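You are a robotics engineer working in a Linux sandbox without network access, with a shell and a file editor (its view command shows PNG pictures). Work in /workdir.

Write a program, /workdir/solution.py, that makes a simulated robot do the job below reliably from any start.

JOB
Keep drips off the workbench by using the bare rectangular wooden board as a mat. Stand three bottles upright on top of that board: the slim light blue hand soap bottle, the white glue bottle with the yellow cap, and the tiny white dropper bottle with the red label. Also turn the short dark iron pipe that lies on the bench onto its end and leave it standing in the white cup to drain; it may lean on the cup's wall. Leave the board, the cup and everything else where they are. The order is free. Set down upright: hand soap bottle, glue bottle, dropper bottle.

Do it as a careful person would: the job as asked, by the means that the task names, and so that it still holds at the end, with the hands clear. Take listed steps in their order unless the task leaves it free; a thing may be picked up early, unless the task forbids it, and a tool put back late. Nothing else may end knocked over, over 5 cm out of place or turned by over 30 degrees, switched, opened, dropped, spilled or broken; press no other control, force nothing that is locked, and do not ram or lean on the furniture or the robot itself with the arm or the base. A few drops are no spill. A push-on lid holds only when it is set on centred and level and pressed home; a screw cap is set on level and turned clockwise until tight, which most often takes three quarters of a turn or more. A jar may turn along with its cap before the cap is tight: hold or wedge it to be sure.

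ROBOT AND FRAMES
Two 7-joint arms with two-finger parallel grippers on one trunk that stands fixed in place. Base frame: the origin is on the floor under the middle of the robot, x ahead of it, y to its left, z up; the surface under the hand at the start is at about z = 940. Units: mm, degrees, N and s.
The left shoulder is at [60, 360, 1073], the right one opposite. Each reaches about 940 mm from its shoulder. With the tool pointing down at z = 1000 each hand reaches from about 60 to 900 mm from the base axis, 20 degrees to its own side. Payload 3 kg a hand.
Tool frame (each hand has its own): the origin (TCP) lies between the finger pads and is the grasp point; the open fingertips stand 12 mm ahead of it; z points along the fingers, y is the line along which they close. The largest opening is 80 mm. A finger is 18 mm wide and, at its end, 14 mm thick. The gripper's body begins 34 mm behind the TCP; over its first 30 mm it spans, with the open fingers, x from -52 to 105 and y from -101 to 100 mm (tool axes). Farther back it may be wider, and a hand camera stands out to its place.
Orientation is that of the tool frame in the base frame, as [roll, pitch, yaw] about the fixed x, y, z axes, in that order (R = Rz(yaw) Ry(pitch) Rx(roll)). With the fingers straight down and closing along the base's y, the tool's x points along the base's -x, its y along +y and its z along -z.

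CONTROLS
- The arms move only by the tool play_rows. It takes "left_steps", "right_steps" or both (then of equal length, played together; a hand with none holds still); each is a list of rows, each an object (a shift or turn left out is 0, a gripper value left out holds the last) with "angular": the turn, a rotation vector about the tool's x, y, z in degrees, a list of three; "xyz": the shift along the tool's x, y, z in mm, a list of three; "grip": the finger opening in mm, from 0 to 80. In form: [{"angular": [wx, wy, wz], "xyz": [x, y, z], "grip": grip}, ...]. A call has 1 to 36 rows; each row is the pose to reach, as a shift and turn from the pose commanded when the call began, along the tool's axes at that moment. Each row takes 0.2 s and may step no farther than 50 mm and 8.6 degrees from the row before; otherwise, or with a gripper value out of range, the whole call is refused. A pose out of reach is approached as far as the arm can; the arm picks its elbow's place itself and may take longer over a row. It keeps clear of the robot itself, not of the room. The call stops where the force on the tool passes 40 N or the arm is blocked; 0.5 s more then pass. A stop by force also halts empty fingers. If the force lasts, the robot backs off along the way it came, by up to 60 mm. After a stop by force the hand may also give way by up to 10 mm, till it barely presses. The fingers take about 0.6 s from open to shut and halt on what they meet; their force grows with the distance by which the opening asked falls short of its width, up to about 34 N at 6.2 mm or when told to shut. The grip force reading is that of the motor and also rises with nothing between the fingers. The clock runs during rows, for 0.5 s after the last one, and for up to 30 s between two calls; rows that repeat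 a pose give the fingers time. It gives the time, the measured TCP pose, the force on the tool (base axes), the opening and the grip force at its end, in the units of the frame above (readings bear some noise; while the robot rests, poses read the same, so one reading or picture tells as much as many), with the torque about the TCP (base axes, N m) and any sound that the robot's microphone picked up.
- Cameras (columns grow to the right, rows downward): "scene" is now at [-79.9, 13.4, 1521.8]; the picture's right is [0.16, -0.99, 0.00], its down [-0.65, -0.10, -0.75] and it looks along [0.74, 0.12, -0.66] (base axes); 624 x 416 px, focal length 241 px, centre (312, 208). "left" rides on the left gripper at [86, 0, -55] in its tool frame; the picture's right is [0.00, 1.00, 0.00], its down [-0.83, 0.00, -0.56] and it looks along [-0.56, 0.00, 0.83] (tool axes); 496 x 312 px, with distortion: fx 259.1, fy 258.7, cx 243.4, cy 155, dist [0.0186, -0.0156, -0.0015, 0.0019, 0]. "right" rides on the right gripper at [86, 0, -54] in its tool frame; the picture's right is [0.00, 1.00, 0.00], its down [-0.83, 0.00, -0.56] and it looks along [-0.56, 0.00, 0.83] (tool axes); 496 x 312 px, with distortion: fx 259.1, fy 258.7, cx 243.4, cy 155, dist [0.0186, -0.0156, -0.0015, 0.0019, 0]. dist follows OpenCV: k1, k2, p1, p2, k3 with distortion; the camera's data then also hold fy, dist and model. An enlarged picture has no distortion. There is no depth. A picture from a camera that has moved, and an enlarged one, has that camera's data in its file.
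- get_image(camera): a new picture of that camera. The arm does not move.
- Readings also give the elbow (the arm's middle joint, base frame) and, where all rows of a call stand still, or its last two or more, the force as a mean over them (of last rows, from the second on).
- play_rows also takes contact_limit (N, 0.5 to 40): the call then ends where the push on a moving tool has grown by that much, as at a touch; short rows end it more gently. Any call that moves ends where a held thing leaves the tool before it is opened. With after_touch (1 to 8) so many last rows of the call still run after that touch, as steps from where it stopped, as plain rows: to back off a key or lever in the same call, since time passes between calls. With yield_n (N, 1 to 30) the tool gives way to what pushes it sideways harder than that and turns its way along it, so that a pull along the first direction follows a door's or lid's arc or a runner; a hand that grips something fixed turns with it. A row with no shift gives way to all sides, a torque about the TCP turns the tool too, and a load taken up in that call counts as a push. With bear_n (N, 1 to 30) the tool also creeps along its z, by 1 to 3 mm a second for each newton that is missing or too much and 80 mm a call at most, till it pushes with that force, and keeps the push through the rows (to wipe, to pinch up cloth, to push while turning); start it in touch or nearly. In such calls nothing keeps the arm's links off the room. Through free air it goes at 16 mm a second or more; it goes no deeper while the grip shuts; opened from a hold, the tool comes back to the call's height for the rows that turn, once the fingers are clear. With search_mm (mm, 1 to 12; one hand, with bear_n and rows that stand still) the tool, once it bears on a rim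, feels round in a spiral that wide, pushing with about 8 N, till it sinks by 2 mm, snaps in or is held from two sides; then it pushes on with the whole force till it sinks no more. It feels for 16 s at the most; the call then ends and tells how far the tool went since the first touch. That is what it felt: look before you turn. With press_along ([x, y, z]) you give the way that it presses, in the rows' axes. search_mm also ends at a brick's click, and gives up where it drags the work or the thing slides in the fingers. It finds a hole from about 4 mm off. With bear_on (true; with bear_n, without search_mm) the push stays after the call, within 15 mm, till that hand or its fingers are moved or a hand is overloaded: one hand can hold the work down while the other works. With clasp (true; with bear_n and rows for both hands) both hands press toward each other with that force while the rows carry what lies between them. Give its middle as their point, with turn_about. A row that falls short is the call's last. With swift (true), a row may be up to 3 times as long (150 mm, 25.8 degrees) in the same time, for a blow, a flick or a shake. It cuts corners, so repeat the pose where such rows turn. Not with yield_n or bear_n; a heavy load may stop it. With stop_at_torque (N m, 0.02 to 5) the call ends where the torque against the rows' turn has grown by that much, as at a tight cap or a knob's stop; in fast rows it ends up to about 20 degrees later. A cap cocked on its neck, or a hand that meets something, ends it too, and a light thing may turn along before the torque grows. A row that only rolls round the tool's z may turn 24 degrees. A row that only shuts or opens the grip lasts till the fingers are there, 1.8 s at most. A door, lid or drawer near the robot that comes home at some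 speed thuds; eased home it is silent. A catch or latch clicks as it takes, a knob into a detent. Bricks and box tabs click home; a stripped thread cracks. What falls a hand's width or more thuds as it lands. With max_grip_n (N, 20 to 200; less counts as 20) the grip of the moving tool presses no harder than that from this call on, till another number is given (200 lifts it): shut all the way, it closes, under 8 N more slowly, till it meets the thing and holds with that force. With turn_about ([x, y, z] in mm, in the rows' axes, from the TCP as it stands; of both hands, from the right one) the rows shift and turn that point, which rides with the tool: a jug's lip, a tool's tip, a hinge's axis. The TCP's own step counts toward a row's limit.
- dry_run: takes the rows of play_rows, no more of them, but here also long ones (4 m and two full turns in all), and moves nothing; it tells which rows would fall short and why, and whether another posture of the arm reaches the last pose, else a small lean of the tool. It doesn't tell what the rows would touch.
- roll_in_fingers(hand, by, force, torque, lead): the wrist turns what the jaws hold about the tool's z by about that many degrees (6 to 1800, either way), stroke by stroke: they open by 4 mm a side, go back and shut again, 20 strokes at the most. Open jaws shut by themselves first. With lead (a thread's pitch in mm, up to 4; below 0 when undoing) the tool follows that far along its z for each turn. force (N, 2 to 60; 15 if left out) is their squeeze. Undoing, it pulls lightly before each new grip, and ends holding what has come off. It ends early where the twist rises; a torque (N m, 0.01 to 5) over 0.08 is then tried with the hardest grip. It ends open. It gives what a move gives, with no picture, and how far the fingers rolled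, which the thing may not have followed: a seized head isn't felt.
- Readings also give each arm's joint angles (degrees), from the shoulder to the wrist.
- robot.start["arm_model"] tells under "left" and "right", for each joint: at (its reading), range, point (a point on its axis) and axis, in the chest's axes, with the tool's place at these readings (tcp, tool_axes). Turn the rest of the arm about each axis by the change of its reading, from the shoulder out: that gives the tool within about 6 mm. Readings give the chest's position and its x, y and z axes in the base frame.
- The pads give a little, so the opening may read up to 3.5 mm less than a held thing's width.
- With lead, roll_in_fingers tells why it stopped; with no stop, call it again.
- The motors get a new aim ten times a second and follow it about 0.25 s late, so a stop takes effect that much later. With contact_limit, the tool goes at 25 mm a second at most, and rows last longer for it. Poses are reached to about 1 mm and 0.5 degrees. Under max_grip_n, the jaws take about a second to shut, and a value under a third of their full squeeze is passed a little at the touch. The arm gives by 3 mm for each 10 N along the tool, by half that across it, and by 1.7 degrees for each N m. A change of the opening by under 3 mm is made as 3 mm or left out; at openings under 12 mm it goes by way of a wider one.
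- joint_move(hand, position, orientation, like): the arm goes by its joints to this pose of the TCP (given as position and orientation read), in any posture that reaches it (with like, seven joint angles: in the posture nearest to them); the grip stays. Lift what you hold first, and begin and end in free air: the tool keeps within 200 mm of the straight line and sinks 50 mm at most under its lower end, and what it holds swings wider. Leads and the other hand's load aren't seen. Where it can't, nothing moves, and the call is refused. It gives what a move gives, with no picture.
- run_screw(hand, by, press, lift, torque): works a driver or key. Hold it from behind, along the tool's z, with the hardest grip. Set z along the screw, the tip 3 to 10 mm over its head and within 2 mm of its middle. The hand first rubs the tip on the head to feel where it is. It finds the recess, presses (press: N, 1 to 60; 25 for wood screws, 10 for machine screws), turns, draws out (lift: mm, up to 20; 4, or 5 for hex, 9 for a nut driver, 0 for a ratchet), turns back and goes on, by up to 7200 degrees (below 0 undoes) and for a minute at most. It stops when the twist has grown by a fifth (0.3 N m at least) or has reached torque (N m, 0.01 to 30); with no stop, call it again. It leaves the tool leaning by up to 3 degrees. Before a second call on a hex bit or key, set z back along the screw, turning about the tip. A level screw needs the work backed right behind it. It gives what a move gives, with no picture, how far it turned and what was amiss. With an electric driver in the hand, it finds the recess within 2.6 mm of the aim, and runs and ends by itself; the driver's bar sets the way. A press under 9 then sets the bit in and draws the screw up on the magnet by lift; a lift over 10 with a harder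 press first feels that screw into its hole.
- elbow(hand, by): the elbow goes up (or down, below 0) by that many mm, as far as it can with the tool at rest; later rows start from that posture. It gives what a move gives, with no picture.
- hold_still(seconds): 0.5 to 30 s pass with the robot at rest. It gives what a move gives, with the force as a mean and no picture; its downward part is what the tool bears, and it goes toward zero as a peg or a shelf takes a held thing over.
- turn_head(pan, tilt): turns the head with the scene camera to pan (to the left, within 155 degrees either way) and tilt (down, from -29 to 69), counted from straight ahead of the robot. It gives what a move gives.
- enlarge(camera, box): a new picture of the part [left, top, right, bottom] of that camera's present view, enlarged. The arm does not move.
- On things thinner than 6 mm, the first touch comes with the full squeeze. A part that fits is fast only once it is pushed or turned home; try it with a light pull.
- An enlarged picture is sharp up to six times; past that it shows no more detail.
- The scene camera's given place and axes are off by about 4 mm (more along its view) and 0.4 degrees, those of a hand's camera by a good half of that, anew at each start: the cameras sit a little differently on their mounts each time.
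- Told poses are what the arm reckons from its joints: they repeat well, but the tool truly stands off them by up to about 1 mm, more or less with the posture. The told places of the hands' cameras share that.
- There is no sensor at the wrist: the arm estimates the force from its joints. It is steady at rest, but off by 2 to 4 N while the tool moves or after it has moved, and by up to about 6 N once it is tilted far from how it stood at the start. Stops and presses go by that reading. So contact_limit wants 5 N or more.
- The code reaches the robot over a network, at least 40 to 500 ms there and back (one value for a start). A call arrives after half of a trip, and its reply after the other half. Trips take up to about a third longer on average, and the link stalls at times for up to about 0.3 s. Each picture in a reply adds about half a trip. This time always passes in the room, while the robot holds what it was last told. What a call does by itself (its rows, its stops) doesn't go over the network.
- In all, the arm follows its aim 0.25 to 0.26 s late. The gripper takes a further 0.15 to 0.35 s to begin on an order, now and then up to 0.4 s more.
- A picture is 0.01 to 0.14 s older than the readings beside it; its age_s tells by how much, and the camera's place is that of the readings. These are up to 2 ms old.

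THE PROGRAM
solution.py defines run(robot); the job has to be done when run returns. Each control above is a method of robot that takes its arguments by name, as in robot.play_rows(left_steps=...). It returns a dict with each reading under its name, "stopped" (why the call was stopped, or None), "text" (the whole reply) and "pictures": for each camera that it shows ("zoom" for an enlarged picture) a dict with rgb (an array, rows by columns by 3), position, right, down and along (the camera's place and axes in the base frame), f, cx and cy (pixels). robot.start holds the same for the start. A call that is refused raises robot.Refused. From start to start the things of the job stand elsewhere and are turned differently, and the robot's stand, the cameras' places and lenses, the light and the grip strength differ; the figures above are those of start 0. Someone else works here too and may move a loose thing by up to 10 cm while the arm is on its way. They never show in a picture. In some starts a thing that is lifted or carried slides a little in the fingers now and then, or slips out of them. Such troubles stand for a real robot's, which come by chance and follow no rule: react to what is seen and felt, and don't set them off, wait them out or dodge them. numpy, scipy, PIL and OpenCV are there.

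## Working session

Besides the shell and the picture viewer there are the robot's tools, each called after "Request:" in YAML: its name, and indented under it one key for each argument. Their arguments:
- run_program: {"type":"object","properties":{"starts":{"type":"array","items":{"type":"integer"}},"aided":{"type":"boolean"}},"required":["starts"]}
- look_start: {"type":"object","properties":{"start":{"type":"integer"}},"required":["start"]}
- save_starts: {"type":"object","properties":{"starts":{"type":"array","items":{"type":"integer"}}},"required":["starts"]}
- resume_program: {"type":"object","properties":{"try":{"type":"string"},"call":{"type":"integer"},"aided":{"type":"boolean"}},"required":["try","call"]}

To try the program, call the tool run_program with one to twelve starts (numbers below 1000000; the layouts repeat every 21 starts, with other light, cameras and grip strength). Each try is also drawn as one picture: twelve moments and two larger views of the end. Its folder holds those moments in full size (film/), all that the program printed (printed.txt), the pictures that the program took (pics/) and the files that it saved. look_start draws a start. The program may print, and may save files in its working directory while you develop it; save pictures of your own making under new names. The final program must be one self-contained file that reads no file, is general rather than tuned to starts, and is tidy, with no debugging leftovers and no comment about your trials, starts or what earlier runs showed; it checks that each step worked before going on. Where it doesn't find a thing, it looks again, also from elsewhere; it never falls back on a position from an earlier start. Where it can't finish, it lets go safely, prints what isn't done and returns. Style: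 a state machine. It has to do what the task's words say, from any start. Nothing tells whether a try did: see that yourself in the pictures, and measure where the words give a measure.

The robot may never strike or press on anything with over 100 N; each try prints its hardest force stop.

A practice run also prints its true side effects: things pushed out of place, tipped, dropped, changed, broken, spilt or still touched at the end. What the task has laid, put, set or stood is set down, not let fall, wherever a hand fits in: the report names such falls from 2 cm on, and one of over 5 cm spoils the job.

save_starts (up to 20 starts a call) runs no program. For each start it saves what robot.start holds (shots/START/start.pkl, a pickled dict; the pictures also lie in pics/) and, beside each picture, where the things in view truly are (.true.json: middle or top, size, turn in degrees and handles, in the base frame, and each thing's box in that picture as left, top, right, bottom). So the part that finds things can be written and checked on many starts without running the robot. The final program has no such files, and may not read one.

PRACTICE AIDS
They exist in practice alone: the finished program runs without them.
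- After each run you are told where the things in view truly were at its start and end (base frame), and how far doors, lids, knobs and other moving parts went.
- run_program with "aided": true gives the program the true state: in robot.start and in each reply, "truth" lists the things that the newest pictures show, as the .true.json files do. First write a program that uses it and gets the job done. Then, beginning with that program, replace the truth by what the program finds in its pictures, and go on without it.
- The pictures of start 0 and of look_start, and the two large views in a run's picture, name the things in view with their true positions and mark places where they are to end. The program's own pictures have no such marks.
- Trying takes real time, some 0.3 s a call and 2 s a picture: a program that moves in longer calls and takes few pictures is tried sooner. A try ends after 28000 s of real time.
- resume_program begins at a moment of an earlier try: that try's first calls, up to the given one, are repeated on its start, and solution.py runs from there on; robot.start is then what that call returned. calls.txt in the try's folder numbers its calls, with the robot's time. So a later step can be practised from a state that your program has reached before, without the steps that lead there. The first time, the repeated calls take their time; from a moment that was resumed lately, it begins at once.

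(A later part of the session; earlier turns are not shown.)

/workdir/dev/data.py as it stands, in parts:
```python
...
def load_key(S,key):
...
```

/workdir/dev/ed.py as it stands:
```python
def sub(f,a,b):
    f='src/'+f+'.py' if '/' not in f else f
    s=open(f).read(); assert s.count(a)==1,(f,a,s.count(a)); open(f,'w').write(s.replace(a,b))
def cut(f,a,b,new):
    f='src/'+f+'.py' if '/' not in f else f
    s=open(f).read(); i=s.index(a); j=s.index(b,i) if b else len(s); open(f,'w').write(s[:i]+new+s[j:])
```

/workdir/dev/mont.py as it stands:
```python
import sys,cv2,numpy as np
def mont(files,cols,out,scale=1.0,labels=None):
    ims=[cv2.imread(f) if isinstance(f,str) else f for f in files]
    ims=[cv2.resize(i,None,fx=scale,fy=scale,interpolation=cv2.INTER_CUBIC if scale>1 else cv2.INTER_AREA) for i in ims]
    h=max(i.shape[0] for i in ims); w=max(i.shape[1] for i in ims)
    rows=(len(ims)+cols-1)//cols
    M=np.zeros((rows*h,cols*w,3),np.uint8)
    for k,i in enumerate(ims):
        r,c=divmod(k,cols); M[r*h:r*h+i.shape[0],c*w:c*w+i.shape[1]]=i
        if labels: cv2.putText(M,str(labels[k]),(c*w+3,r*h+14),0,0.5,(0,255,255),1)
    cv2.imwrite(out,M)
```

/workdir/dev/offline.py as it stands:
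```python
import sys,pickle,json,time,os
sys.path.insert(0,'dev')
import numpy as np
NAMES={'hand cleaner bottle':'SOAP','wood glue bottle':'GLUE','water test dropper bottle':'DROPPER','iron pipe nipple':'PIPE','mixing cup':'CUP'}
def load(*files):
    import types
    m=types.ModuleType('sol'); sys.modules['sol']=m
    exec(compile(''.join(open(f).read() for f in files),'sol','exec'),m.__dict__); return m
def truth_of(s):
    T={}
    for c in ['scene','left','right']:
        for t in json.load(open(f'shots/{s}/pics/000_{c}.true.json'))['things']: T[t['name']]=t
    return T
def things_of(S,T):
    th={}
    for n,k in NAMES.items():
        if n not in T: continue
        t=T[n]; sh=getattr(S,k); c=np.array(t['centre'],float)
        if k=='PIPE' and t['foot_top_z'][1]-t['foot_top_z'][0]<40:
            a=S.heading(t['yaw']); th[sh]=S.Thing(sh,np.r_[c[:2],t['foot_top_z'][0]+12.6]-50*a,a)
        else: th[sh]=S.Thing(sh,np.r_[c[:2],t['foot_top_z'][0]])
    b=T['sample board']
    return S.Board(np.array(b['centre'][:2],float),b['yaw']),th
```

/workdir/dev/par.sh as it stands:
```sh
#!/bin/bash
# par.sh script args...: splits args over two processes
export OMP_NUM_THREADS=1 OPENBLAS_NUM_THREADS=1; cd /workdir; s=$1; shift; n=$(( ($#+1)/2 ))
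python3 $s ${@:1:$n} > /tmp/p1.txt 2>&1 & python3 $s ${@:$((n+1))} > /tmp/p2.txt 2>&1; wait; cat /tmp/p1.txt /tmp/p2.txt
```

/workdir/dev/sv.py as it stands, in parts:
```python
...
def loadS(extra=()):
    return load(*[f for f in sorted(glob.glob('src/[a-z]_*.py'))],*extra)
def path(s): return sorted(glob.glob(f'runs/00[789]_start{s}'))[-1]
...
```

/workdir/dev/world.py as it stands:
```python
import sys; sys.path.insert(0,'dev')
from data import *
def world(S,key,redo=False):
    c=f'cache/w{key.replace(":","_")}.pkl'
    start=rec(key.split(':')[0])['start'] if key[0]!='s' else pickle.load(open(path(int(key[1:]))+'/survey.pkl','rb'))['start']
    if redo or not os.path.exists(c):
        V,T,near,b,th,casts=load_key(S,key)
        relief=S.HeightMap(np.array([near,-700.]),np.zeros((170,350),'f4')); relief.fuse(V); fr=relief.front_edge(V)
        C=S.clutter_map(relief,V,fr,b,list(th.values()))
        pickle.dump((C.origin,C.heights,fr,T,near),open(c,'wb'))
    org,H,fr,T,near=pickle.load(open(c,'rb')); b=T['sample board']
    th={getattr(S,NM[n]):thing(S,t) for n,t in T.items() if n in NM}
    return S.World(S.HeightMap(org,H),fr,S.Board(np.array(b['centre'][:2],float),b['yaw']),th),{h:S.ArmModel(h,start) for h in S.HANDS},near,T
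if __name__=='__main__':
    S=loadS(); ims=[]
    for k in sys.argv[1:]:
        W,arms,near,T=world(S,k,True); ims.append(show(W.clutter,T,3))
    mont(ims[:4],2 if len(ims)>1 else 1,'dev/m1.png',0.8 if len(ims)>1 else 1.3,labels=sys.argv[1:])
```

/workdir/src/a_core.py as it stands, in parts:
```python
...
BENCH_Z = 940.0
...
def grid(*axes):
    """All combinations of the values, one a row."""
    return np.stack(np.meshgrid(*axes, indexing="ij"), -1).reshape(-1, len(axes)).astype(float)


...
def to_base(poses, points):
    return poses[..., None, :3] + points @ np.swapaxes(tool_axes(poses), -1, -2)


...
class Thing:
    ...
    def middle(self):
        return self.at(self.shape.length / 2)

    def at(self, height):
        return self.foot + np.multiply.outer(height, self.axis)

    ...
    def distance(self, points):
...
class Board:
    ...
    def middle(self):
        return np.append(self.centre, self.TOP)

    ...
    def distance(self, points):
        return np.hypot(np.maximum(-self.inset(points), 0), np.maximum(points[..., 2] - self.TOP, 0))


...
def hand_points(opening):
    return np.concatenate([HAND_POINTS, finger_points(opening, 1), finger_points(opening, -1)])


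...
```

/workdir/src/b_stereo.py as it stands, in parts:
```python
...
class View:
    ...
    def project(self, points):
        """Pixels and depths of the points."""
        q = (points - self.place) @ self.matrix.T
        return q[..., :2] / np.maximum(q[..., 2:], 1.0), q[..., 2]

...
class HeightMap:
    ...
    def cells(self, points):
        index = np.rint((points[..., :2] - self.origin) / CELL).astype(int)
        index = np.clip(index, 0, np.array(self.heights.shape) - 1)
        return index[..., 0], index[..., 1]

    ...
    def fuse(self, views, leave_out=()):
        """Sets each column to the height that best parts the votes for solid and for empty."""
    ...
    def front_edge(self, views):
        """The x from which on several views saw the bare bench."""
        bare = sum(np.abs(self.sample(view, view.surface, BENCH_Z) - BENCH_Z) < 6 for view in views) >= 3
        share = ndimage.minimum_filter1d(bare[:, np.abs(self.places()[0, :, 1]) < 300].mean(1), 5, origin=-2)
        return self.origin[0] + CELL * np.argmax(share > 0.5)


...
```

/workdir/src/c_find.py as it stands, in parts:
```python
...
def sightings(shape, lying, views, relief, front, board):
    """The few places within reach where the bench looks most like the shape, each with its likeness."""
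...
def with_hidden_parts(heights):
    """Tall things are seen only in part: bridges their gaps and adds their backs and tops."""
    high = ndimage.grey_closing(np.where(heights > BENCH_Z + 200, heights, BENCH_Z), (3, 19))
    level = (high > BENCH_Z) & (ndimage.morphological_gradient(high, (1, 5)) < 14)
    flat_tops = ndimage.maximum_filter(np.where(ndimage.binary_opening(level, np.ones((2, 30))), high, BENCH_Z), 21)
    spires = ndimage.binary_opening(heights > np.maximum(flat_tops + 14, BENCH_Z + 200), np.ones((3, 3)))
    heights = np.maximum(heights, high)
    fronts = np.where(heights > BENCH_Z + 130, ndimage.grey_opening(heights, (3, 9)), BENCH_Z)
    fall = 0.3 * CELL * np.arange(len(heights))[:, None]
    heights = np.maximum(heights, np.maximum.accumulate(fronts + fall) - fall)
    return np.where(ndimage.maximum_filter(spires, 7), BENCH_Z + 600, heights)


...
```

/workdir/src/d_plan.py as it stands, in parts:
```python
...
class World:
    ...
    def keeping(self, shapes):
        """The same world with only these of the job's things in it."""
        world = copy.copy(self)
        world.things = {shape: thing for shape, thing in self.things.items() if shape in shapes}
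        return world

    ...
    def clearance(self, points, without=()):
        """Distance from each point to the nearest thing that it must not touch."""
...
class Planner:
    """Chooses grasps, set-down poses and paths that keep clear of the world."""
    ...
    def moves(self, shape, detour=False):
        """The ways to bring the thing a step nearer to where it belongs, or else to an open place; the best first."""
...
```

```bash
cd /workdir; export OMP_NUM_THREADS=1 OPENBLAS_NUM_THREADS=1; python3 dev/brief.py 013 | grep -v " dry" | cut -c1-140; python3 dev/crops.py 013_start55:8,PIPE,t 013_start55:9,PIPE,t 013_start55:10,PIPE,t
```

```text
== 013_start25
 PLAN iron end l [790 274 957 42 25] 11 -> [ 628 155 1025 -90 -65] 11 54s
 PLAN iron cup r [ 629 162 1015 -0 10] 5 -> [ 658 -403 1019 -0 10] 15 37s
 PLAN drop board l [ 698 259 1005 0 0] 2 -> [ 661 45 1043 0 -0] 1 37s
 PLAN glue board r [ 937 -88 1099 -0 60] 18 -> [ 743 -61 1137 -0 60] 2 36s
 PLAN hand board l [ 932 371 1112 -22 55] 19 -> [ 722 57 1150 -30 55] 3 31s
     lift off [15, 0, 12] tilt 1 w 18.9 > 14.7
 SETBACK slid, put back
 SETBACK joint_move right [-70.2, -38.2, 38.3, 109.7, 25.9, 96.8, -33.2] None
 PLAN hand board l [ 933 371 1105 -30 50] 17 -> [ 722 57 1143 -30 50] 3 31s
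 SETBACK take stopped in row 11 (left hand): the force on the tool changed by as much as was asked; the
 PLAN hand board l [ 933 371 1105 -30 50] 17 -> [ 722 57 1143 -30 50] 3 30s
 SETBACK take stopped in row 12 (left hand): the force on the tool changed by as much as was asked; the
 PLAN hand board l [ 934 372 1119 -30 70] 22 -> [ 722 57 1157 -75 70] 4 31s
== 013_start33
 PLAN drop board l [ 449 313 1005 -30 -10] 5 -> [ 343 92 1043 -30 -10] 2 54s
 SETBACK joint_move left [20.8, -49.5, -18, 123.5, -14.5, 99.5, 5.5] None
 PLAN glue board r [ 419 -390 1085 -60 20] 6 -> [ 384 -37 1123 -30 20] 2 44s
     lift off [10, 0, 29] tilt 0 w 23.2 > 14.8
 SETBACK slid, put back
 PLAN glue board r [ 419 -391 1085 -60 30] 8 -> [ 384 -37 1123 -30 30] 2 38s
 PLAN hand board l [ 375 298 1105 0 0] 2 -> [ 333 33 1143 -15 -0] 5 38s
 SETBACK carry stopped in row 14 (left hand): the held thing left the tool; the commanded pose is now the
 PLAN hand board l [ 347 173 1105 -60 10] 3 -> [ 395 27 1143 -75 10] 13 37s
 SETBACK slid, put back
 PLAN hand board l [ 347 173 1105 0 0] 2 -> [ 403 83 1143 30 -0] 4 38s
 SETBACK joint_move right [-75.7, -58.2, 27.3, 121.8, 28.9, 108.1, -49.5] None
 PLAN iron end l [419 213 956 29 10] 15 -> [ 280 238 1010 -135 -80] 18 38s
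 SETBACK take the iron pipe is not in the fingers
 PLAN iron end l [445 280 957 49 30] 11 -> [ 324 244 1025 60 -60] 11 34s
 PLAN iron cup l [ 321 242 1015 -30 -10] 4 -> [ 271 -208 1019 0 -10] 19 32s
== 013_start38
 PLAN drop board l [ 631 217 1005 0 0] 2 -> [ 678 12 1043 0 -0] 1 36s
 PLAN glue board r [ 805 -526 1085 -0 30] 3 -> [ 724 -116 1123 -0 30] 1 33s
 PLAN hand board l [ 828 194 1105 0 20] 3 -> [ 670 -48 1143 -15 20] 5 32s
 PLAN iron open l [846 77 957 -17 20] 7 -> [759 160 957 -15 20] 12 47s
 PLAN iron end l [726 170 957 -15 30] 9 -> [ 681 124 1025 60 -60] 9 36s
 MOVED iron pipe nipple [759, 160, 953] -> [709, 102, 953] yaw 165 -125 tilt 132 in approach
 MOVED iron pipe nipple [709, 102, 953] -> [696, 101, 953] yaw -125 -125 tilt 94 in approach
 SETBACK align the iron pipe is not where it was
 PLAN iron end l [716 128 957 56 -45] 8 -> [ 675 122 1025 -30 45] 8 32s
 PLAN iron cup r [ 680 122 1015 45 10] 4 -> [ 701 -492 1019 45 10] 15 30s
 MOVED mixing cup [701, -491, 988] -> [698, -490, 988] yaw 22 20 tilt 0 in release
== 013_start55
 PLAN drop board l [ 790 113 1005 -45 10] 3 -> [ 614 -75 1043 -45 10] 3 38s
 PLAN glue board r [ 934 -203 1085 -15 50] 10 -> [ 676 -77 1123 30 50] 3 35s
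 MOVED primer spray can [915, -288, 1035] -> [919, -289, 1036] yaw -90 -90 tilt 2 in take
 MOVED primer spray can [918, -289, 1036] -> [915, -288, 1035] yaw -90 -90 tilt 0 in lift
 SETBACK joint_move right [-123.3, 40.5, 138.5, 108.6, -27.7, 97.6, 16.6] None
 PLAN hand board l [ 738 258 1105 0 10] 2 -> [ 616 -15 1143 -15 10] 6 33s
 PLAN iron end l [702 160 956 -5 15] 13 -> [ 630 164 1025 75 -75] 9 32s
 SETBACK carry stopped in row 16 (left hand): the held thing left the tool; the commanded pose is now the
 PLAN iron end l [635 243 957 84 -45] 9 -> [ 628 159 1025 15 45] 10 32s
 SETBACK carry stopped in row 5 (left hand): the held thing left the tool; the commanded pose is now the
 PLAN iron end l [659 238 957 80 -45] 9 -> [ 624 159 1025 15 45] 10 31s
 SETBACK joint_move left [37.7, -32.1, -32.5, 109.8, -17.4, 92.8, 6.7] None
 SETBACK joint_move right [-67.1, -35.7, 37.4, 109.2, 23.8, 95.5, -31.1] None
 PLAN iron cup r [ 630 161 1015 -0 10] 5 -> [ 625 -284 1019 -0 10] 15 29s
     carry ['heard: thud']
 SETBACK carry stopped in row 36 (right hand): the held thing left the tool; the commanded pose is now th
 SEEN front 559 board e5 hand e1 glue e2 drop e0 iron MISS cup e3
 SETBACK joint_move right [-63.9, -34.7, 35.8, 109.6, 22.3, 94.5, -29.7] None
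 SEEN front 559 board e5 hand e1 glue e2 drop e0 iron MISS cup e3
 SEEN front 559 board e5 hand e1 glue e2 drop e1 iron MISS cup e2
 SEEN front 559 board e5 hand e0 glue e2 drop e0 iron MISS cup e3
```

View /workdir/dev/m1.png

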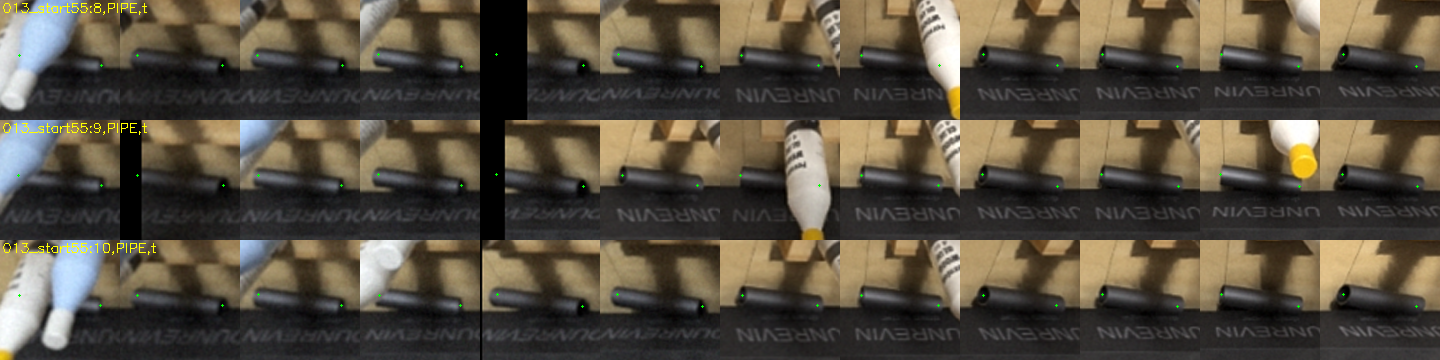

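```bash
cd /workdir; export OMP_NUM_THREADS=1 OPENBLAS_NUM_THREADS=1; grep -n -B8 -A6 "SETBACK take" runs/013_start25/log.txt | cut -c1-170 | head -24; echo; grep -n -B12 -A3 "SETBACK take" runs/013_start33/log.txt | cut -c1-170; cat dev/sv.py | head -60
```

```text
202-  405 658.2 l 2 [ 468.4  429.5 1310.1    0.3    4.9] w 38.6 F [0.9, -0.3, 1.3] gap [25.]  
203-  406 663.5 l 23 [ 850.9  379.7 1308.8  -27.3   45.9] w 38.6 F [0.8, 0.5, -0.1] gap [25.]  
204-  408 665.3 l 3 [ 887.5  397.9 1290.5  -30.1   50.1] w 38.6 F [1.0, -1.3, 0.5] gap [25.]  
205-  410 667.4 l 5 [ 886.9  398.8 1150.1  -30.1   50.1] w 38.6 F [1.0, -1.1, -0.5] gap [25.]  
206-align 411
207-  413 669.2 l 2 [ 887.7  398.5 1150.4  -30.1   50.1] w 38.6 F [0.9, -0.9, -0.6] gap [25.]  
208-take 413
209-  414 672.2 l 15 [ 916.7  382.7 1124.6  -30.    50.1] w 38.9 F [2.1, -0.2, 3.4] gap [25.] stopped in row 11 (left hand): the force on the tool changed by as muc 
210:   SETBACK take stopped in row 11 (left hand): the force on the tool changed by as much as was asked; the 
211-recover 414
212-  415 673.3 l 2 [ 915.7  382.6 1124.4  -30.1   50.2] w 38.9 F [2.5, -0.8, 5.0] gap [25.]  
213-withdraw 415
214-  416 674.8 l 4 [ 887.3  398.6 1149.6  -30.    49.9] w 38.6 F [-0.1, -0.1, 0.6] gap [25.]  
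215-  417 677.1 l 5 [ 887.5  398.2 1288.6  -30.1   49.7] w 38.6 F [1.1, -1.0, 0.2] gap [25.]  
216-  418 682.5 l 23 [ 503.4  407.  1309.2   -2.7    8.9] w 38.6 F [-0.1, -1.1, 0.6] gap [25.]  
--
226-  461 751.8 l 2 [ 470.5  429.3 1309.8   -0.1    5.2] w 38.4 F [-0.5, -1.1, 1.2] gap [25.]  
227-  462 757.1 l 23 [ 851.4  381.4 1308.2  -27.6   46.1] w 38.4 F [1.3, -0.6, 1.1] gap [25.]  
228-  464 758.9 l 3 [ 887.   398.5 1290.5  -29.9   50.2] w 38.4 F [1.0, -1.0, 0.7] gap [25.]  
229-  466 760.9 l 5 [ 886.2  397.8 1150.2  -30.    49.9] w 38.4 F [1.1, -0.8, -0.3] gap [25.]  
230-align 467
231-  469 762.8 l 2 [ 887.8  400.3 1149.7  -30.    49.9] w 38.4 F [1.2, -0.7, -0.6] gap [25.]  
232-take 469
233-  470 765.8 l 16 [ 917.8  382.8 1124.4  -29.9   50.1] w 38.6 F [2.6, 0.2, 2.2] gap [25.] stopped in row 12 (left hand): the force on the tool changed by as muc 

207-choose 439
208-   PLAN iron end l [419. 213. 956.  29.  10.] 15 -> [ 280.  238. 1010. -135.  -80.] 18 38s
209-approach 440
210-  441 696.9 l 2 [ 349.2  429.2 1309.6    0.3    5.1] w 49.0 F [-1.0, -2.3, -1.0] gap [25.]  
211-  442 698.0 l 2 [ 349.3  429.7 1309.7    0.3    5.1] w 49.0 F [-0.7, -2.4, -1.2] gap [25.]  
212-  443 702.9 l 21 [ 407.1  206.8 1305.4   29.1    9.8] w 49.0 F [1.1, -0.9, -2.1] gap [25.]  
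213-  445 705.7 l 9 [ 408.3  207.1 1025.    29.1   10.1] w 49.0 F [0.4, -1.7, -2.1] gap [25.]  
214-align 446
215-  448 707.5 l 2 [ 408.4  205.4 1025.2   29.1   10. ] w 49.0 F [0.9, -0.4, -0.8] gap [25.]  
216-take 448
217-  449 711.4 l 16 [419.2 211.1 955.3  29.5  10.1] w 49.0 F [-0.9, -1.5, -1.6] gap [25.]  
218-  450 713.4 l 2 [419.4 211.4 955.3  29.5  10.1] w 0.0 F [-0.6, -2.7, -2.6] gap [25.]  
219:   SETBACK take the iron pipe is not in the fingers
220-recover 450
221-  451 715.1 l 2 [419.4 211.4 955.3  29.5  10.1] w 49.3 F [-0.6, -2.7, -2.7] gap [25.]  
222-withdraw 451
import sys; sys.path.insert(0,'dev')
from offline import *
import glob,cv2
from mont import mont
def loadS(extra=()):
    return load(*[f for f in sorted(glob.glob('src/[a-z]_*.py'))],*extra)
def path(s): return sorted(glob.glob(f'runs/00[789]_start{s}'))[-1]
class Fake:
    def __init__(s,start): s.start=start
    def get_image(s,camera): return {'pictures':{camera:s.pic}}
def survey(S,s,redo=False):
    o=pickle.load(open(path(s)+'/survey.pkl','rb'))
    f=Fake(o['start']); rig=S.Rig(f); V=[]
    for cam,pic,reading in o['views']:
        rig.note(reading); f.pic=pic; V.append(rig.look(cam))
    c=f'cache/z{s}.pkl'
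    if os.path.exists(c) and not redo:
        E,Z=pickle.load(open(c,'rb')); V=V[:24]
        for v,z in zip(V,Z): v.surface=z.astype('f4')/32; v.mount(E[v.camera])
    else:
        E={h:S.mounting_error([v for v in V if v.camera==h],o['xe']+70) for h in S.HANDS}; V=V[:24]
        for v in V: v.mount(E[v.camera])
        for h in S.HANDS: S.measure_surfaces([v for v in V if v.camera==h])
        pickle.dump((E,np.array([np.rint(v.surface*32) for v in V]).astype('u2')),open(c,'wb'))
    o['E']=E
    return o,V,rig
def show(M,T=None,s=2):
    H=M.heights; x0,y0=M.origin; c=4.
    im=cv2.applyColorMap(np.clip((H-920)*255/300,0,255).astype('u1'),cv2.COLORMAP_TURBO)
    im=cv2.resize(im,None,fx=s,fy=s,interpolation=0)
    for t in (T or {}).values():
        if 'size' in t:
            b=cv2.boxPoints(((t['centre'][0],t['centre'][1]),tuple(t['size'][:2]),t['yaw']))
            q=np.c_[((b[:,1]-y0)/c+.5)*s,((b[:,0]-x0)/c+.5)*s]
            cv2.polylines(im,[np.round(q).astype('i4')],True,(255,255,255),1)
    return np.ascontiguousarray(im[::-1,::-1])
if __name__=='__main__':
    S=loadS()
    for s in map(int,sys.argv[1:]):
        t=time.time(); o,V,rig=survey(S,s,True); print(s,o['E']['left'].round(2),o['E']['right'].round(2),round(time.time()-t),flush=True)
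```

```bash
cd /workdir; export OMP_NUM_THREADS=1 OPENBLAS_NUM_THREADS=1; cat > dev/t1.py <<'E'
import sys; sys.path.insert(0,'dev')
from world import *
S=loadS(); np.set_printoptions(precision=0,suppress=True,linewidth=200)
def boxd(t,P):
    a=np.radians(t['yaw']); R=np.array([[np.cos(a),np.sin(a),0],[-np.sin(a),np.cos(a),0],[0,0,1]])
    lo,hi=t['foot_top_z']; c=np.r_[t['centre'][:2],(lo+hi)/2]; h=np.r_[np.array(t['size'][:2])/2,(hi-lo)/2]
    q=np.abs((P-c)@R.T)-h
    return np.linalg.norm(np.maximum(q,0),axis=1)+np.minimum(q.max(1),0)
for key,pose,w in (('013_start25:6',[917,383,1124,-30,50],38.6),('013_start25:6',[933,371,1105,-30,50],38.6),('013_start55:2',[934,-203,1085,-15,50],38.2)):
    W,arms,near,T=world(S,key); pose=np.array(pose,float); loc=S.hand_points(w); P=S.to_base(pose,loc)
    c=W.clearance(P,(S.SOAP,S.GLUE)); print(key,pose,'map min',c.min(),loc[c.argmin()],P[c.argmin()])
    for n,t in T.items():
        if 'size' in t and 'foot_top_z' in t:
            d=boxd(t,P)
            if d.min()<25: print('  ',n,t['centre'],t['size'],t['yaw'],t['foot_top_z'],'d',d.min().round(),loc[d.argmin()],P[d.argmin()],'map',c[d.argmin()].round())
E
python3 dev/t1.py; python3 dev/world.py 013_start25:6 013_start55:2; ls runs/013_start25/pics | wc -l
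```

```text
013_start25:6 [ 917.  383. 1124.  -30.   50.] map min 4.0 [ -7. 102. -59.] [ 932.  492. 1167.]
   hand cleaner bottle [936.0, 370.0, 1035.0] [34.0, 34.0, 190.0] 179.0 [940.0, 1130.0] d -2.0 [ -9. -19.  12.] [ 920.  359. 1123.] map 28.0
   spa filter box [970.0, 180.0, 1057.0] [300.0, 140.0, 235.0] -90.0 [940.0, 1175.0] d 18.0 [ -9. -32.  12.] [ 914.  348. 1123.] map 16.0
   propane torch [930.0, 550.0, 1186.0] [92.0, 76.0, 492.0] -90.0 [940.0, 1432.0] d -7.0 [  7. 102. -97.] [ 900.  511. 1181.] map 18.0
   laser level [940.0, 453.0, 1025.0] [85.0, 70.0, 170.0] -90.0 [940.0, 1110.0] d 1.0 [ 9. 32. 12.] [ 936.  409. 1109.] map 10.0
013_start25:6 [ 933.  371. 1105.  -30.   50.] map min 4.0 [ 20.  48. -34.] [ 923.  432. 1112.]
   hand cleaner bottle [936.0, 370.0, 1035.0] [34.0, 34.0, 190.0] 179.0 [940.0, 1130.0] d -3.0 [-9. 19.  3.] [ 950.  384. 1110.] map 32.0
   spa filter box [970.0, 180.0, 1057.0] [300.0, 140.0, 235.0] -90.0 [940.0, 1175.0] d 6.0 [ -9. -32.  12.] [ 930.  336. 1104.] map 4.0
   propane torch [930.0, 550.0, 1186.0] [92.0, 76.0, 492.0] -90.0 [940.0, 1432.0] d -4.0 [  20.  102. -110.] [ 900.  508. 1160.] map 22.0
   laser level [940.0, 453.0, 1025.0] [85.0, 70.0, 170.0] -90.0 [940.0, 1110.0] d -3.0 [ 10.  39. -14.] [ 938.  414. 1106.] map 7.0
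013_start55:2 [ 934. -203. 1085.  -15.   50.] map min 12.0 [107. -15. -49.] [ 827. -190. 1035.]
   wood glue bottle [936.0, -203.0, 1025.0] [36.0, 36.0, 170.0] -88.0 [940.0, 1110.0] d -2.0 [ 0. 19. 12.] [ 948. -187. 1077.] map 70.0
   primer spray can [915.0, -288.0, 1035.0] [56.0, 56.0, 190.0] -90.0 [940.0, 1130.0] d -8.0 [ -20. -102.  -34.] [ 895. -298. 1122.] map 20.0
   drain auger box [851.0, -86.0, 982.0] [285.0, 70.0, 85.0] -90.0 [940.0, 1025.0] d 10.0 [107. -15. -49.] [ 827. -190. 1035.] map 12.0
596
```

View /workdir/dev/m1.png

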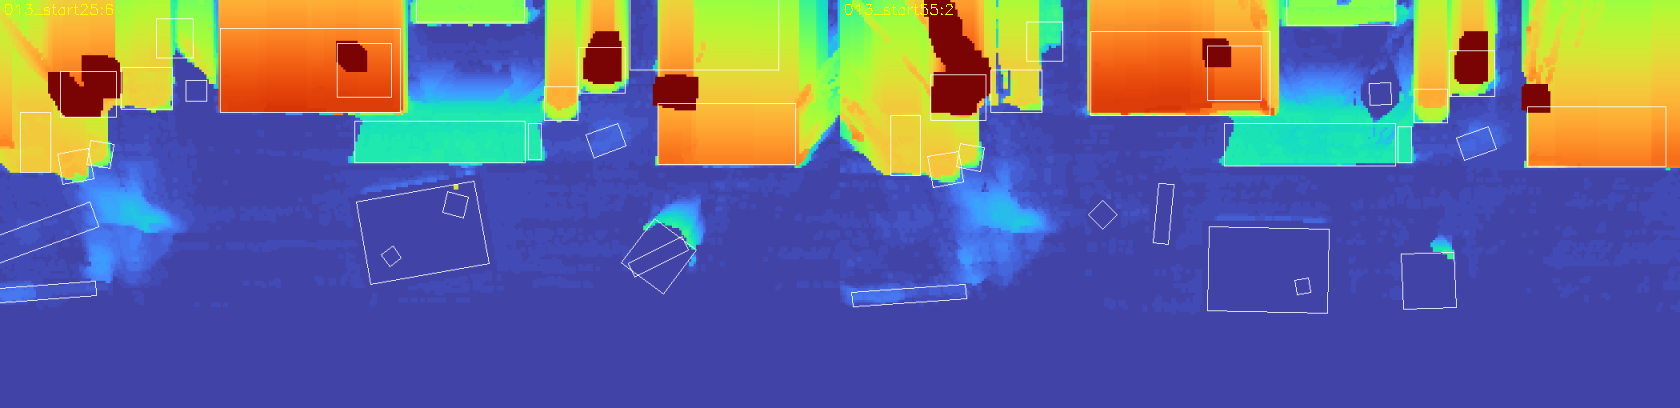

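```bash
cd /workdir; export OMP_NUM_THREADS=1 OPENBLAS_NUM_THREADS=1; cat > dev/t2.py <<'E'
import sys; sys.path.insert(0,'dev')
from world import *
S=loadS(); np.set_printoptions(precision=0,suppress=True,linewidth=200)
rows=[]
for key,name in (('013_start55:2','primer spray can'),('013_start25:6','laser level')):
    V,T,near,b,th,casts=load_key(S,key); t=T[name]; top=np.r_[t['centre'][:2],t['foot_top_z'][1]-15]
    A,B=[],[]
    for v in V:
        p,d=v.project(top[None]); p=p[0]
        if d[0]<50 or not(20<p[0]<470 and 10<p[1]<300): continue
        px=120; half=80*259/d[0]; k=px/2/half; M=np.array([[k,0,px/2-k*p[0]],[0,k,px/2-k*p[1]]])
        A.append(cv2.warpAffine(v.rgb[...,::-1].copy(),M,(px,px),flags=cv2.INTER_CUBIC))
        z=cv2.applyColorMap(np.clip((v.surface-920)*255/300,0,255).astype('u1'),cv2.COLORMAP_TURBO)*(v.surface>0)[...,None]
        B.append(cv2.warpAffine(z.astype('u1'),M,(px,px),flags=0))
    print(len(A))
    for X in (A,B): rows.append(np.hstack((X+[np.zeros((120,120,3),'u1')]*13)[:13]))
cv2.imwrite('dev/m1.png',np.vstack(rows))
for n,t in T.items(): print(n,t['centre'],t.get('size'),t.get('foot_top_z'))
E
python3 dev/t2.py
```

```text
13
12
hand cleaner bottle [936.0, 370.0, 1035.0] [34.0, 34.0, 190.0] [940.0, 1130.0]
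sample board [699.0, -7.0, 959.0] [200.0, 140.0, 38.0] [940.0, 978.0]
wood glue bottle [746.0, -62.0, 1063.0] [36.0, 36.0, 170.0] [978.0, 1148.0]
water test dropper bottle [660.0, 45.0, 1023.0] [24.0, 24.0, 90.0] [978.0, 1068.0]
iron pipe nipple [659.0, -400.0, 994.0] [100.0, 25.0, 26.0] [944.0, 1044.0]
mixing cup [660.0, -401.0, 988.0] [92.0, 88.0, 95.0] [940.0, 1035.0]
shop rag [714.0, 484.0, 960.0] None None
torch gas knob [904.0, 542.0, 1225.0] None None
fuse pack [851.0, -194.0, 982.0] [22.0, 60.0, 85.0] [940.0, 1025.0]
primer spray can [915.0, -238.0, 1035.0] [56.0, 56.0, 190.0] [940.0, 1130.0]
leak finder can [830.0, 530.0, 1025.0] [40.0, 40.0, 170.0] [940.0, 1110.0]
green tape roll [970.0, 90.0, 1199.0] [90.0, 90.0, 48.0] [1175.0, 1223.0]
cutting oil can [810.0, 571.0, 1030.0] [52.0, 52.0, 180.0] [940.0, 1120.0]
drain auger box [851.0, -36.0, 982.0] [285.0, 70.0, 85.0] [940.0, 1025.0]
iron tee [853.0, -313.0, 951.0] [57.0, 40.0, 22.0] [940.0, 962.0]
spa filter box [970.0, 180.0, 1057.0] [300.0, 140.0, 235.0] [940.0, 1175.0]
fire starter box [864.0, -514.0, 1045.0] [230.0, 100.0, 210.0] [940.0, 1150.0]
linseed oil bottle [970.0, -306.0, 1050.0] [76.0, 76.0, 220.0] [940.0, 1160.0]
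propane torch [930.0, 550.0, 1186.0] [92.0, 76.0, 492.0] [940.0, 1432.0]
laser level [940.0, 453.0, 1025.0] [85.0, 70.0, 170.0] [940.0, 1110.0]
water heater cord [1146.0, 127.0, 1312.0] None None
heater cold valve [1109.0, 88.0, 1458.0] None None
level mount [1023.0, 406.0, 990.0] [60.0, 65.0, 100.0] [940.0, 1040.0]
emery cloth pack [850.0, 638.0, 1025.0] [50.0, 100.0, 170.0] [940.0, 1110.0]
screwdriver [600.0, 632.0, 953.0] [190.0, 24.0, 26.0] [940.0, 966.0]
open carton [1060.0, -476.0, 1080.0] [248.0, 180.0, 280.0] [940.0, 1220.0]
combination wrench [690.0, 650.0, 944.0] [233.0, 43.0, 8.0] [940.0, 948.0]
staple box [1100.0, -87.0, 1000.0] [180.0, 100.0, 120.0] [940.0, 1060.0]
heater hot valve [1109.0, 166.0, 1490.0] None None
water heater plug [1246.0, 355.0, 1311.0] [30.0, 36.0, 45.0] [1293.0, 1329.0]
```

View /workdir/dev/m1.png

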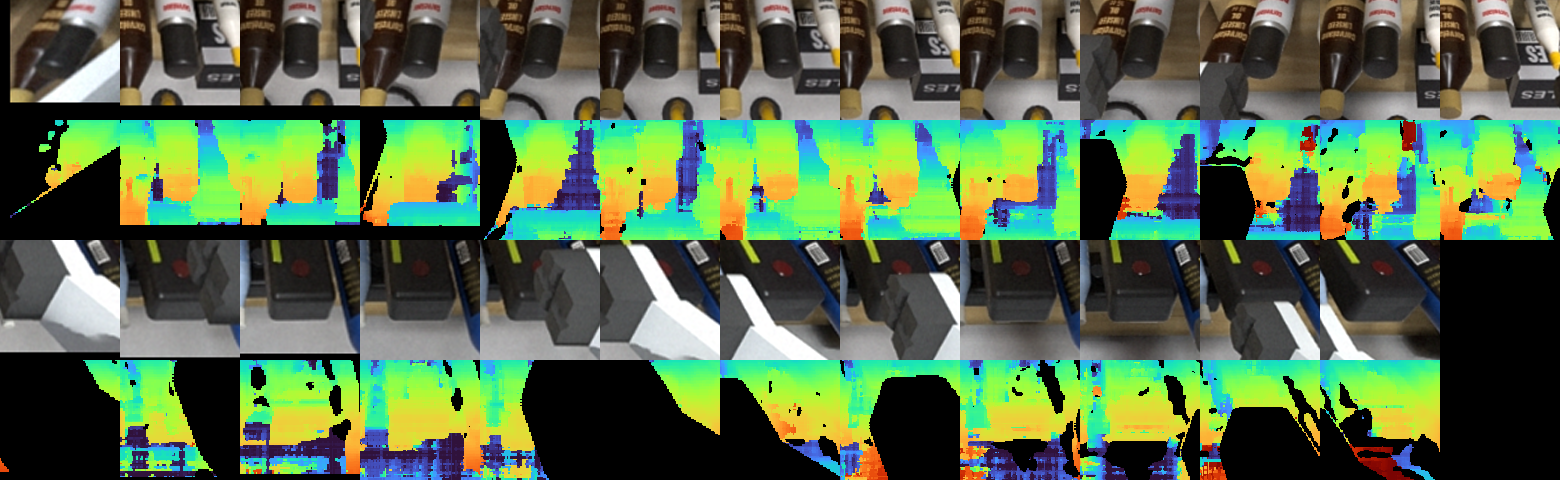

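```bash
cd /workdir; export OMP_NUM_THREADS=1 OPENBLAS_NUM_THREADS=1; cat > dev/t2.py <<'E'
import sys; sys.path.insert(0,'dev')
from world import *
S=loadS(); np.set_printoptions(precision=0,suppress=True,linewidth=200)
for key,name in (('013_start55:2','primer spray can'),('013_start25:6','laser level')):
    W,arms,near,T=world(S,key); t=T[name]; c=np.array(t['centre'][:2])
    xs=c[0]+np.arange(-48,49,8); ys=c[1]+np.arange(-56,57,8)
    P=S.grid(xs,ys); print(name,c); print((W.clutter.heights[W.clutter.cells(P)]-940).reshape(len(xs),-1).astype(int))
E
python3 dev/t2.py
```

```text
primer spray can [ 915. -288.]
[[ 12   8   4   4   8   4   4   4   4   4   4   8  84  84  84]
 [  8   8   4   4   4   4   4   4   4   4   4   4  80  84  84]
 [  8   8   0   4   0   4   4   8   4   0   0  80  84  88  88]
 [  8   8   4   4   4 116 120 120 120  72  76  84  88  88  76]
 [  4   4   4   4 124 136 140 140 140 140  84  84  84  76  76]
 [  4   4   0   4 132 140 140 140 140 136 132  84  76  72  72]
 [  4   0   0   0 136 184 184 184 188 140 132  92  68  72  72]
 [  0   0   0   0 176 188 188 184 188 184 132  64  64  68   0]
 [  0   0   0   4 180 188 184 188 188 188 160  64  64  84   0]
 [144 124 132 148 184 188 188 188 188 188 156  96  52  48   0]
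 [148 148 144 144 180 186 188 188 188 184 153 100  48  44   0]
 [600 600 152 148 178 184 184 184 184 182 151 100  44  40   0]
 [600 600 600 148 176 182 182 182 184 180 148  92  36  32  16]]
laser level [940. 453.]
[[  0   0   4   0   0   4   4   4   4   4   4   4   4   0   0]
 [  0   0   4   0   0   0   0   0   0   0   0   0   4   0   0]
 [  0   0 120 120 124 136 144 144   4   4   4   0   4   0   0]
 [  0   4   8 124 168 168 172 168 168 172 168 164 160 156 172]
 [  0   4 116 164 168 168 168 168 168 168 168 164 160 156 184]
 [  0   8 156 164 166 166 166 166 166 166 166 164 160 600 600]
 [  0   0 136 164 168 168 164 168 164 168 172 168 160 600 600]
 [  0  12 134 164 164 168 162 168 168 168 168 168 164 600 600]
 [  0   0 132 160 164 164 164 164 164 164 168 168 157 600 600]
 [  0   0 130 160 160 164 157 161 161 164 164 168 164 600 600]
 [  0   0 127 168 168 168 168 164 160 164 164 164 164 600 600]
 [  0   0 125 168 168 168 168 168 164 164 164 160 160 600 600]
 [  0   0 122 168 168 168 168 164 164 164 160 158 160 154 600]]
```

```bash
cd /workdir; export OMP_NUM_THREADS=1 OPENBLAS_NUM_THREADS=1; PYTHONPATH=dev python3 - <<'E'
from ed import *
sub('c_find','''    heights = np.maximum(heights, high)
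    fronts''','''    heights = np.maximum(heights, high)
    heights = np.where(heights > BENCH_Z + 100, ndimage.maximum_filter(heights, (11, 5)), heights)
    fronts''')
sub('c_find','bridges their gaps and adds their backs and tops.','bridges their gaps, makes their sides steep and adds their backs and tops.')
E
cat > dev/t3.py <<'E'
import sys; sys.path.insert(0,'dev')
from world import *
S=loadS(); np.set_printoptions(precision=0,suppress=True,linewidth=200)
for s in sys.argv[1:]:
    W,arms,xe,T=world(S,s,True); o=f'{s} front {W.front:.0f} board {W.board.centre} {W.board.yaw:.0f} cup {W.things[S.CUP].foot[:2]} pipe {W.things[S.PIPE].middle[:2]}'
    for keep in ((S.PIPE,S.CUP,S.SOAP,S.GLUE,S.DROPPER),(S.PIPE,S.CUP,S.SOAP,S.GLUE),(S.PIPE,S.CUP)):
        m=S.Planner(W.keeping(keep),arms).moves(S.PIPE)[:1]
        o+=' | '+(f'{m[0].grasp.cost:.0f}+{m[0].down.cost:.0f}' if m else '-')
    print(o,flush=True)
E
time dev/par.sh dev/t3.py s0 s1 s2 s3 s4 s5 s6 s7 s8 s9 s10 s11 s12 s13 s14 s15 s16 s17 s18 s19 s20
```

```text
s0 front 508 board [650. -29.] -178 cup [ 657. -300.] pipe [674. 279.] | 9+13 | 9+7 | 9+7
s1 front 556 board [ 659. -101.] 157 cup [ 632. -364.] pipe [797. 234.] | 20+8 | 18+7 | 18+6
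s2 front 559 board [719. -79.] 89 cup [ 709. -371.] pipe [672. 214.] | 9+6 | 9+5 | 9+6
s3 front 560 board [713. -63.] 98 cup [ 662. -376.] pipe [571.  66.] | 9+6 | 9+6 | 9+6
s4 front 560 board [699.  -7.] 100 cup [ 660. -401.] pipe [816. 297.] | 11+11 | 9+10 | 9+10
s5 front 613 board [772. -56.] 86 cup [ 675. -356.] pipe [800. 276.] | 9+16 | 9+16 | 9+16
s6 front 556 board [686. -43.] -124 cup [ 678. -412.] pipe [674. 170.] | 11+7 | 10+7 | 10+6
s7 front 562 board [693. -26.] 88 cup [ 713. -297.] pipe [746. 268.] | 9+9 | 9+9 | 9+9
s8 front 560 board [675. -65.] -88 cup [ 738. -287.] pipe [672. 142.] | 10+6 | 10+6 | 10+6
s9 front 608 board [701. -52.] -129 cup [ 781. -438.] pipe [750. 172.] | 10+9 | 10+9 | 10+9
s10 front 561 board [623.  85.] 97 cup [ 661. -362.] pipe [664. 260.] | 9+9 | 9+9 | 9+9
s11 front 608 board [723. -60.] -146 cup [ 659. -339.] pipe [752. 246.] | 9+8 | 9+7 | 9+7
s12 front 210 board [363.  29.] -100 cup [ 271. -209.] pipe [437. 223.] | - | - | 17+12
s13 front 559 board [642. -17.] 89 cup [ 624. -284.] pipe [736. 158.] | - | 24+12 | 13+9
s14 front 560 board [ 681. -141.] 87 cup [ 721. -428.] pipe [794. 249.] | 9+7 | 9+6 | 9+6
s15 front 557 board [647. -55.] 66 cup [ 604. -262.] pipe [657. 248.] | 9+8 | 9+8 | 9+8
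s16 front 557 board [643. -20.] 5 cup [ 692. -413.] pipe [667. 207.] | 9+6 | 9+6 | 9+6
s17 front 608 board [698. -51.] -98 cup [ 701. -491.] pipe [846.  76.] | - | - | 13+9
s18 front 560 board [660. -78.] -128 cup [ 653. -267.] pipe [616. 119.] | 10+6 | 10+6 | 10+6
s19 front 412 board [510. -55.] 149 cup [ 522. -307.] pipe [668. 282.] | - | - | 18+7
s20 front 608 board [ 719. -119.] -23 cup [ 649. -283.] pipe [657. 113.] | 9+6 | 9+6 | 9+6
real	1m58.804s
user	3m24.121s
sys	0m1.608s
```

```bash
cd /workdir; export OMP_NUM_THREADS=1 OPENBLAS_NUM_THREADS=1; grep -n "maximum_filter(heights, (11" src/c_find.py; cat > dev/t4.py <<'E'
import sys; sys.path.insert(0,'dev')
from world import *
S=loadS(); np.set_printoptions(precision=1,suppress=True)
for s in sys.argv[1:]:
    V,T,near,b,th,casts=load_key(S,s); W0=world(S,s.split(':')[0]+':1',True)[0]
    M=S.HeightMap(np.array([near,-700.]),np.zeros((170,350),'f4')); M.fuse(V); fr=M.front_edge(V)
    for sh in (S.SOAP,S.GLUE,S.DROPPER,S.PIPE):
        tr=th[sh]; o=''
        F=sorted([f for ly in (False,True) for f in S.sightings(sh,ly,V,M,fr,b)],key=lambda f:-f[0])
        for sc,t in F:
            P=t.at(np.linspace(5,sh.length-5,10)); bare=(W0.clutter.heights[W0.clutter.cells(P)]<950).mean()
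            kind='T' if np.linalg.norm(t.middle-tr.middle)<12 else 'o' if any(x.distance(t.middle)<8 for x in th.values()) else 'F'
            if kind!='o' and sc>0.12: o+=f' {kind}{"U" if t.upright else "L"}{100*sc:.0f}b{bare:.1f}'
        print(s,sh.name[:4],o,flush=True)
E
time dev/par.sh dev/t4.py 013_start55:8 013_start55:9 013_start55:10 013_start33:6 013_start25:4 013_start38:5
```

```text
208:    heights = np.where(heights > BENCH_Z + 100, ndimage.maximum_filter(heights, (11, 5)), heights)
013_start55:8 hand  TU63b1.0
013_start55:8 glue  TU63b1.0 FU13b0.0 FL13b0.2 FL12b0.0
013_start55:8 drop  TU53b1.0 FL22b0.0 FL20b1.0 FU15b0.0
013_start55:8 iron  FL27b0.1 TL27b1.0 FU26b0.0 FU18b0.0 FU16b0.0 FL15b0.3
013_start55:9 hand  TU65b1.0
013_start55:9 glue  TU63b1.0 FL14b0.0 FL13b0.1 FL13b0.2
013_start55:9 drop  TU51b1.0 FL23b0.0 FL20b1.0 FU16b1.0 FU12b0.0
013_start55:9 iron  FL29b0.2 TL25b1.0 FU24b0.0 FU18b0.0 FU15b0.0 FL15b0.3
013_start55:10 hand  TU61b1.0
013_start55:10 glue  TU59b1.0 FL14b0.2 FU14b0.0 FL12b0.0
013_start55:10 drop  TU54b1.0 FL25b0.0 FL23b0.1 FU13b0.0
013_start55:10 iron  TL27b1.0 FU26b0.0 FL21b0.2 FU18b0.0 FL16b0.0 FU16b0.0
013_start33:6 hand  TU60b1.0
013_start33:6 glue  TU71b1.0 FU14b0.0 FL13b0.0
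013_start33:6 drop  TU57b1.0 FL18b0.2 FL18b0.1 FL17b0.3 FU16b0.0
013_start33:6 iron  TL71b1.0 FU34b0.0 FU28b0.0 FU23b0.0 FL23b0.0 FL22b0.0
013_start25:4 hand  TU52b1.0 FL12b0.6
013_start25:4 glue  TU30b1.0 FL14b0.2 FU13b0.0 FL13b0.0 FL12b0.1
013_start25:4 drop  TU72b1.0 FL23b0.0 FL17b0.1 FL16b0.0
013_start25:4 iron  FL32b0.1 FU25b0.0 FL21b0.0 FU19b0.0 FL17b0.0 FU16b0.0
013_start38:5 hand  TU73b1.0
013_start38:5 glue  TU73b1.0 FL14b0.1 FL14b0.0 FL14b0.2
013_start38:5 drop  TU73b1.0 FL27b0.0 FL25b0.0 FL19b0.1 FU14b0.0
013_start38:5 iron  TL70b1.0 FU26b0.0 FL23b0.2 FU17b0.0 FU15b1.0 FL13b0.0
real	2m37.548s
user	4m0.707s
sys	0m9.421s
```

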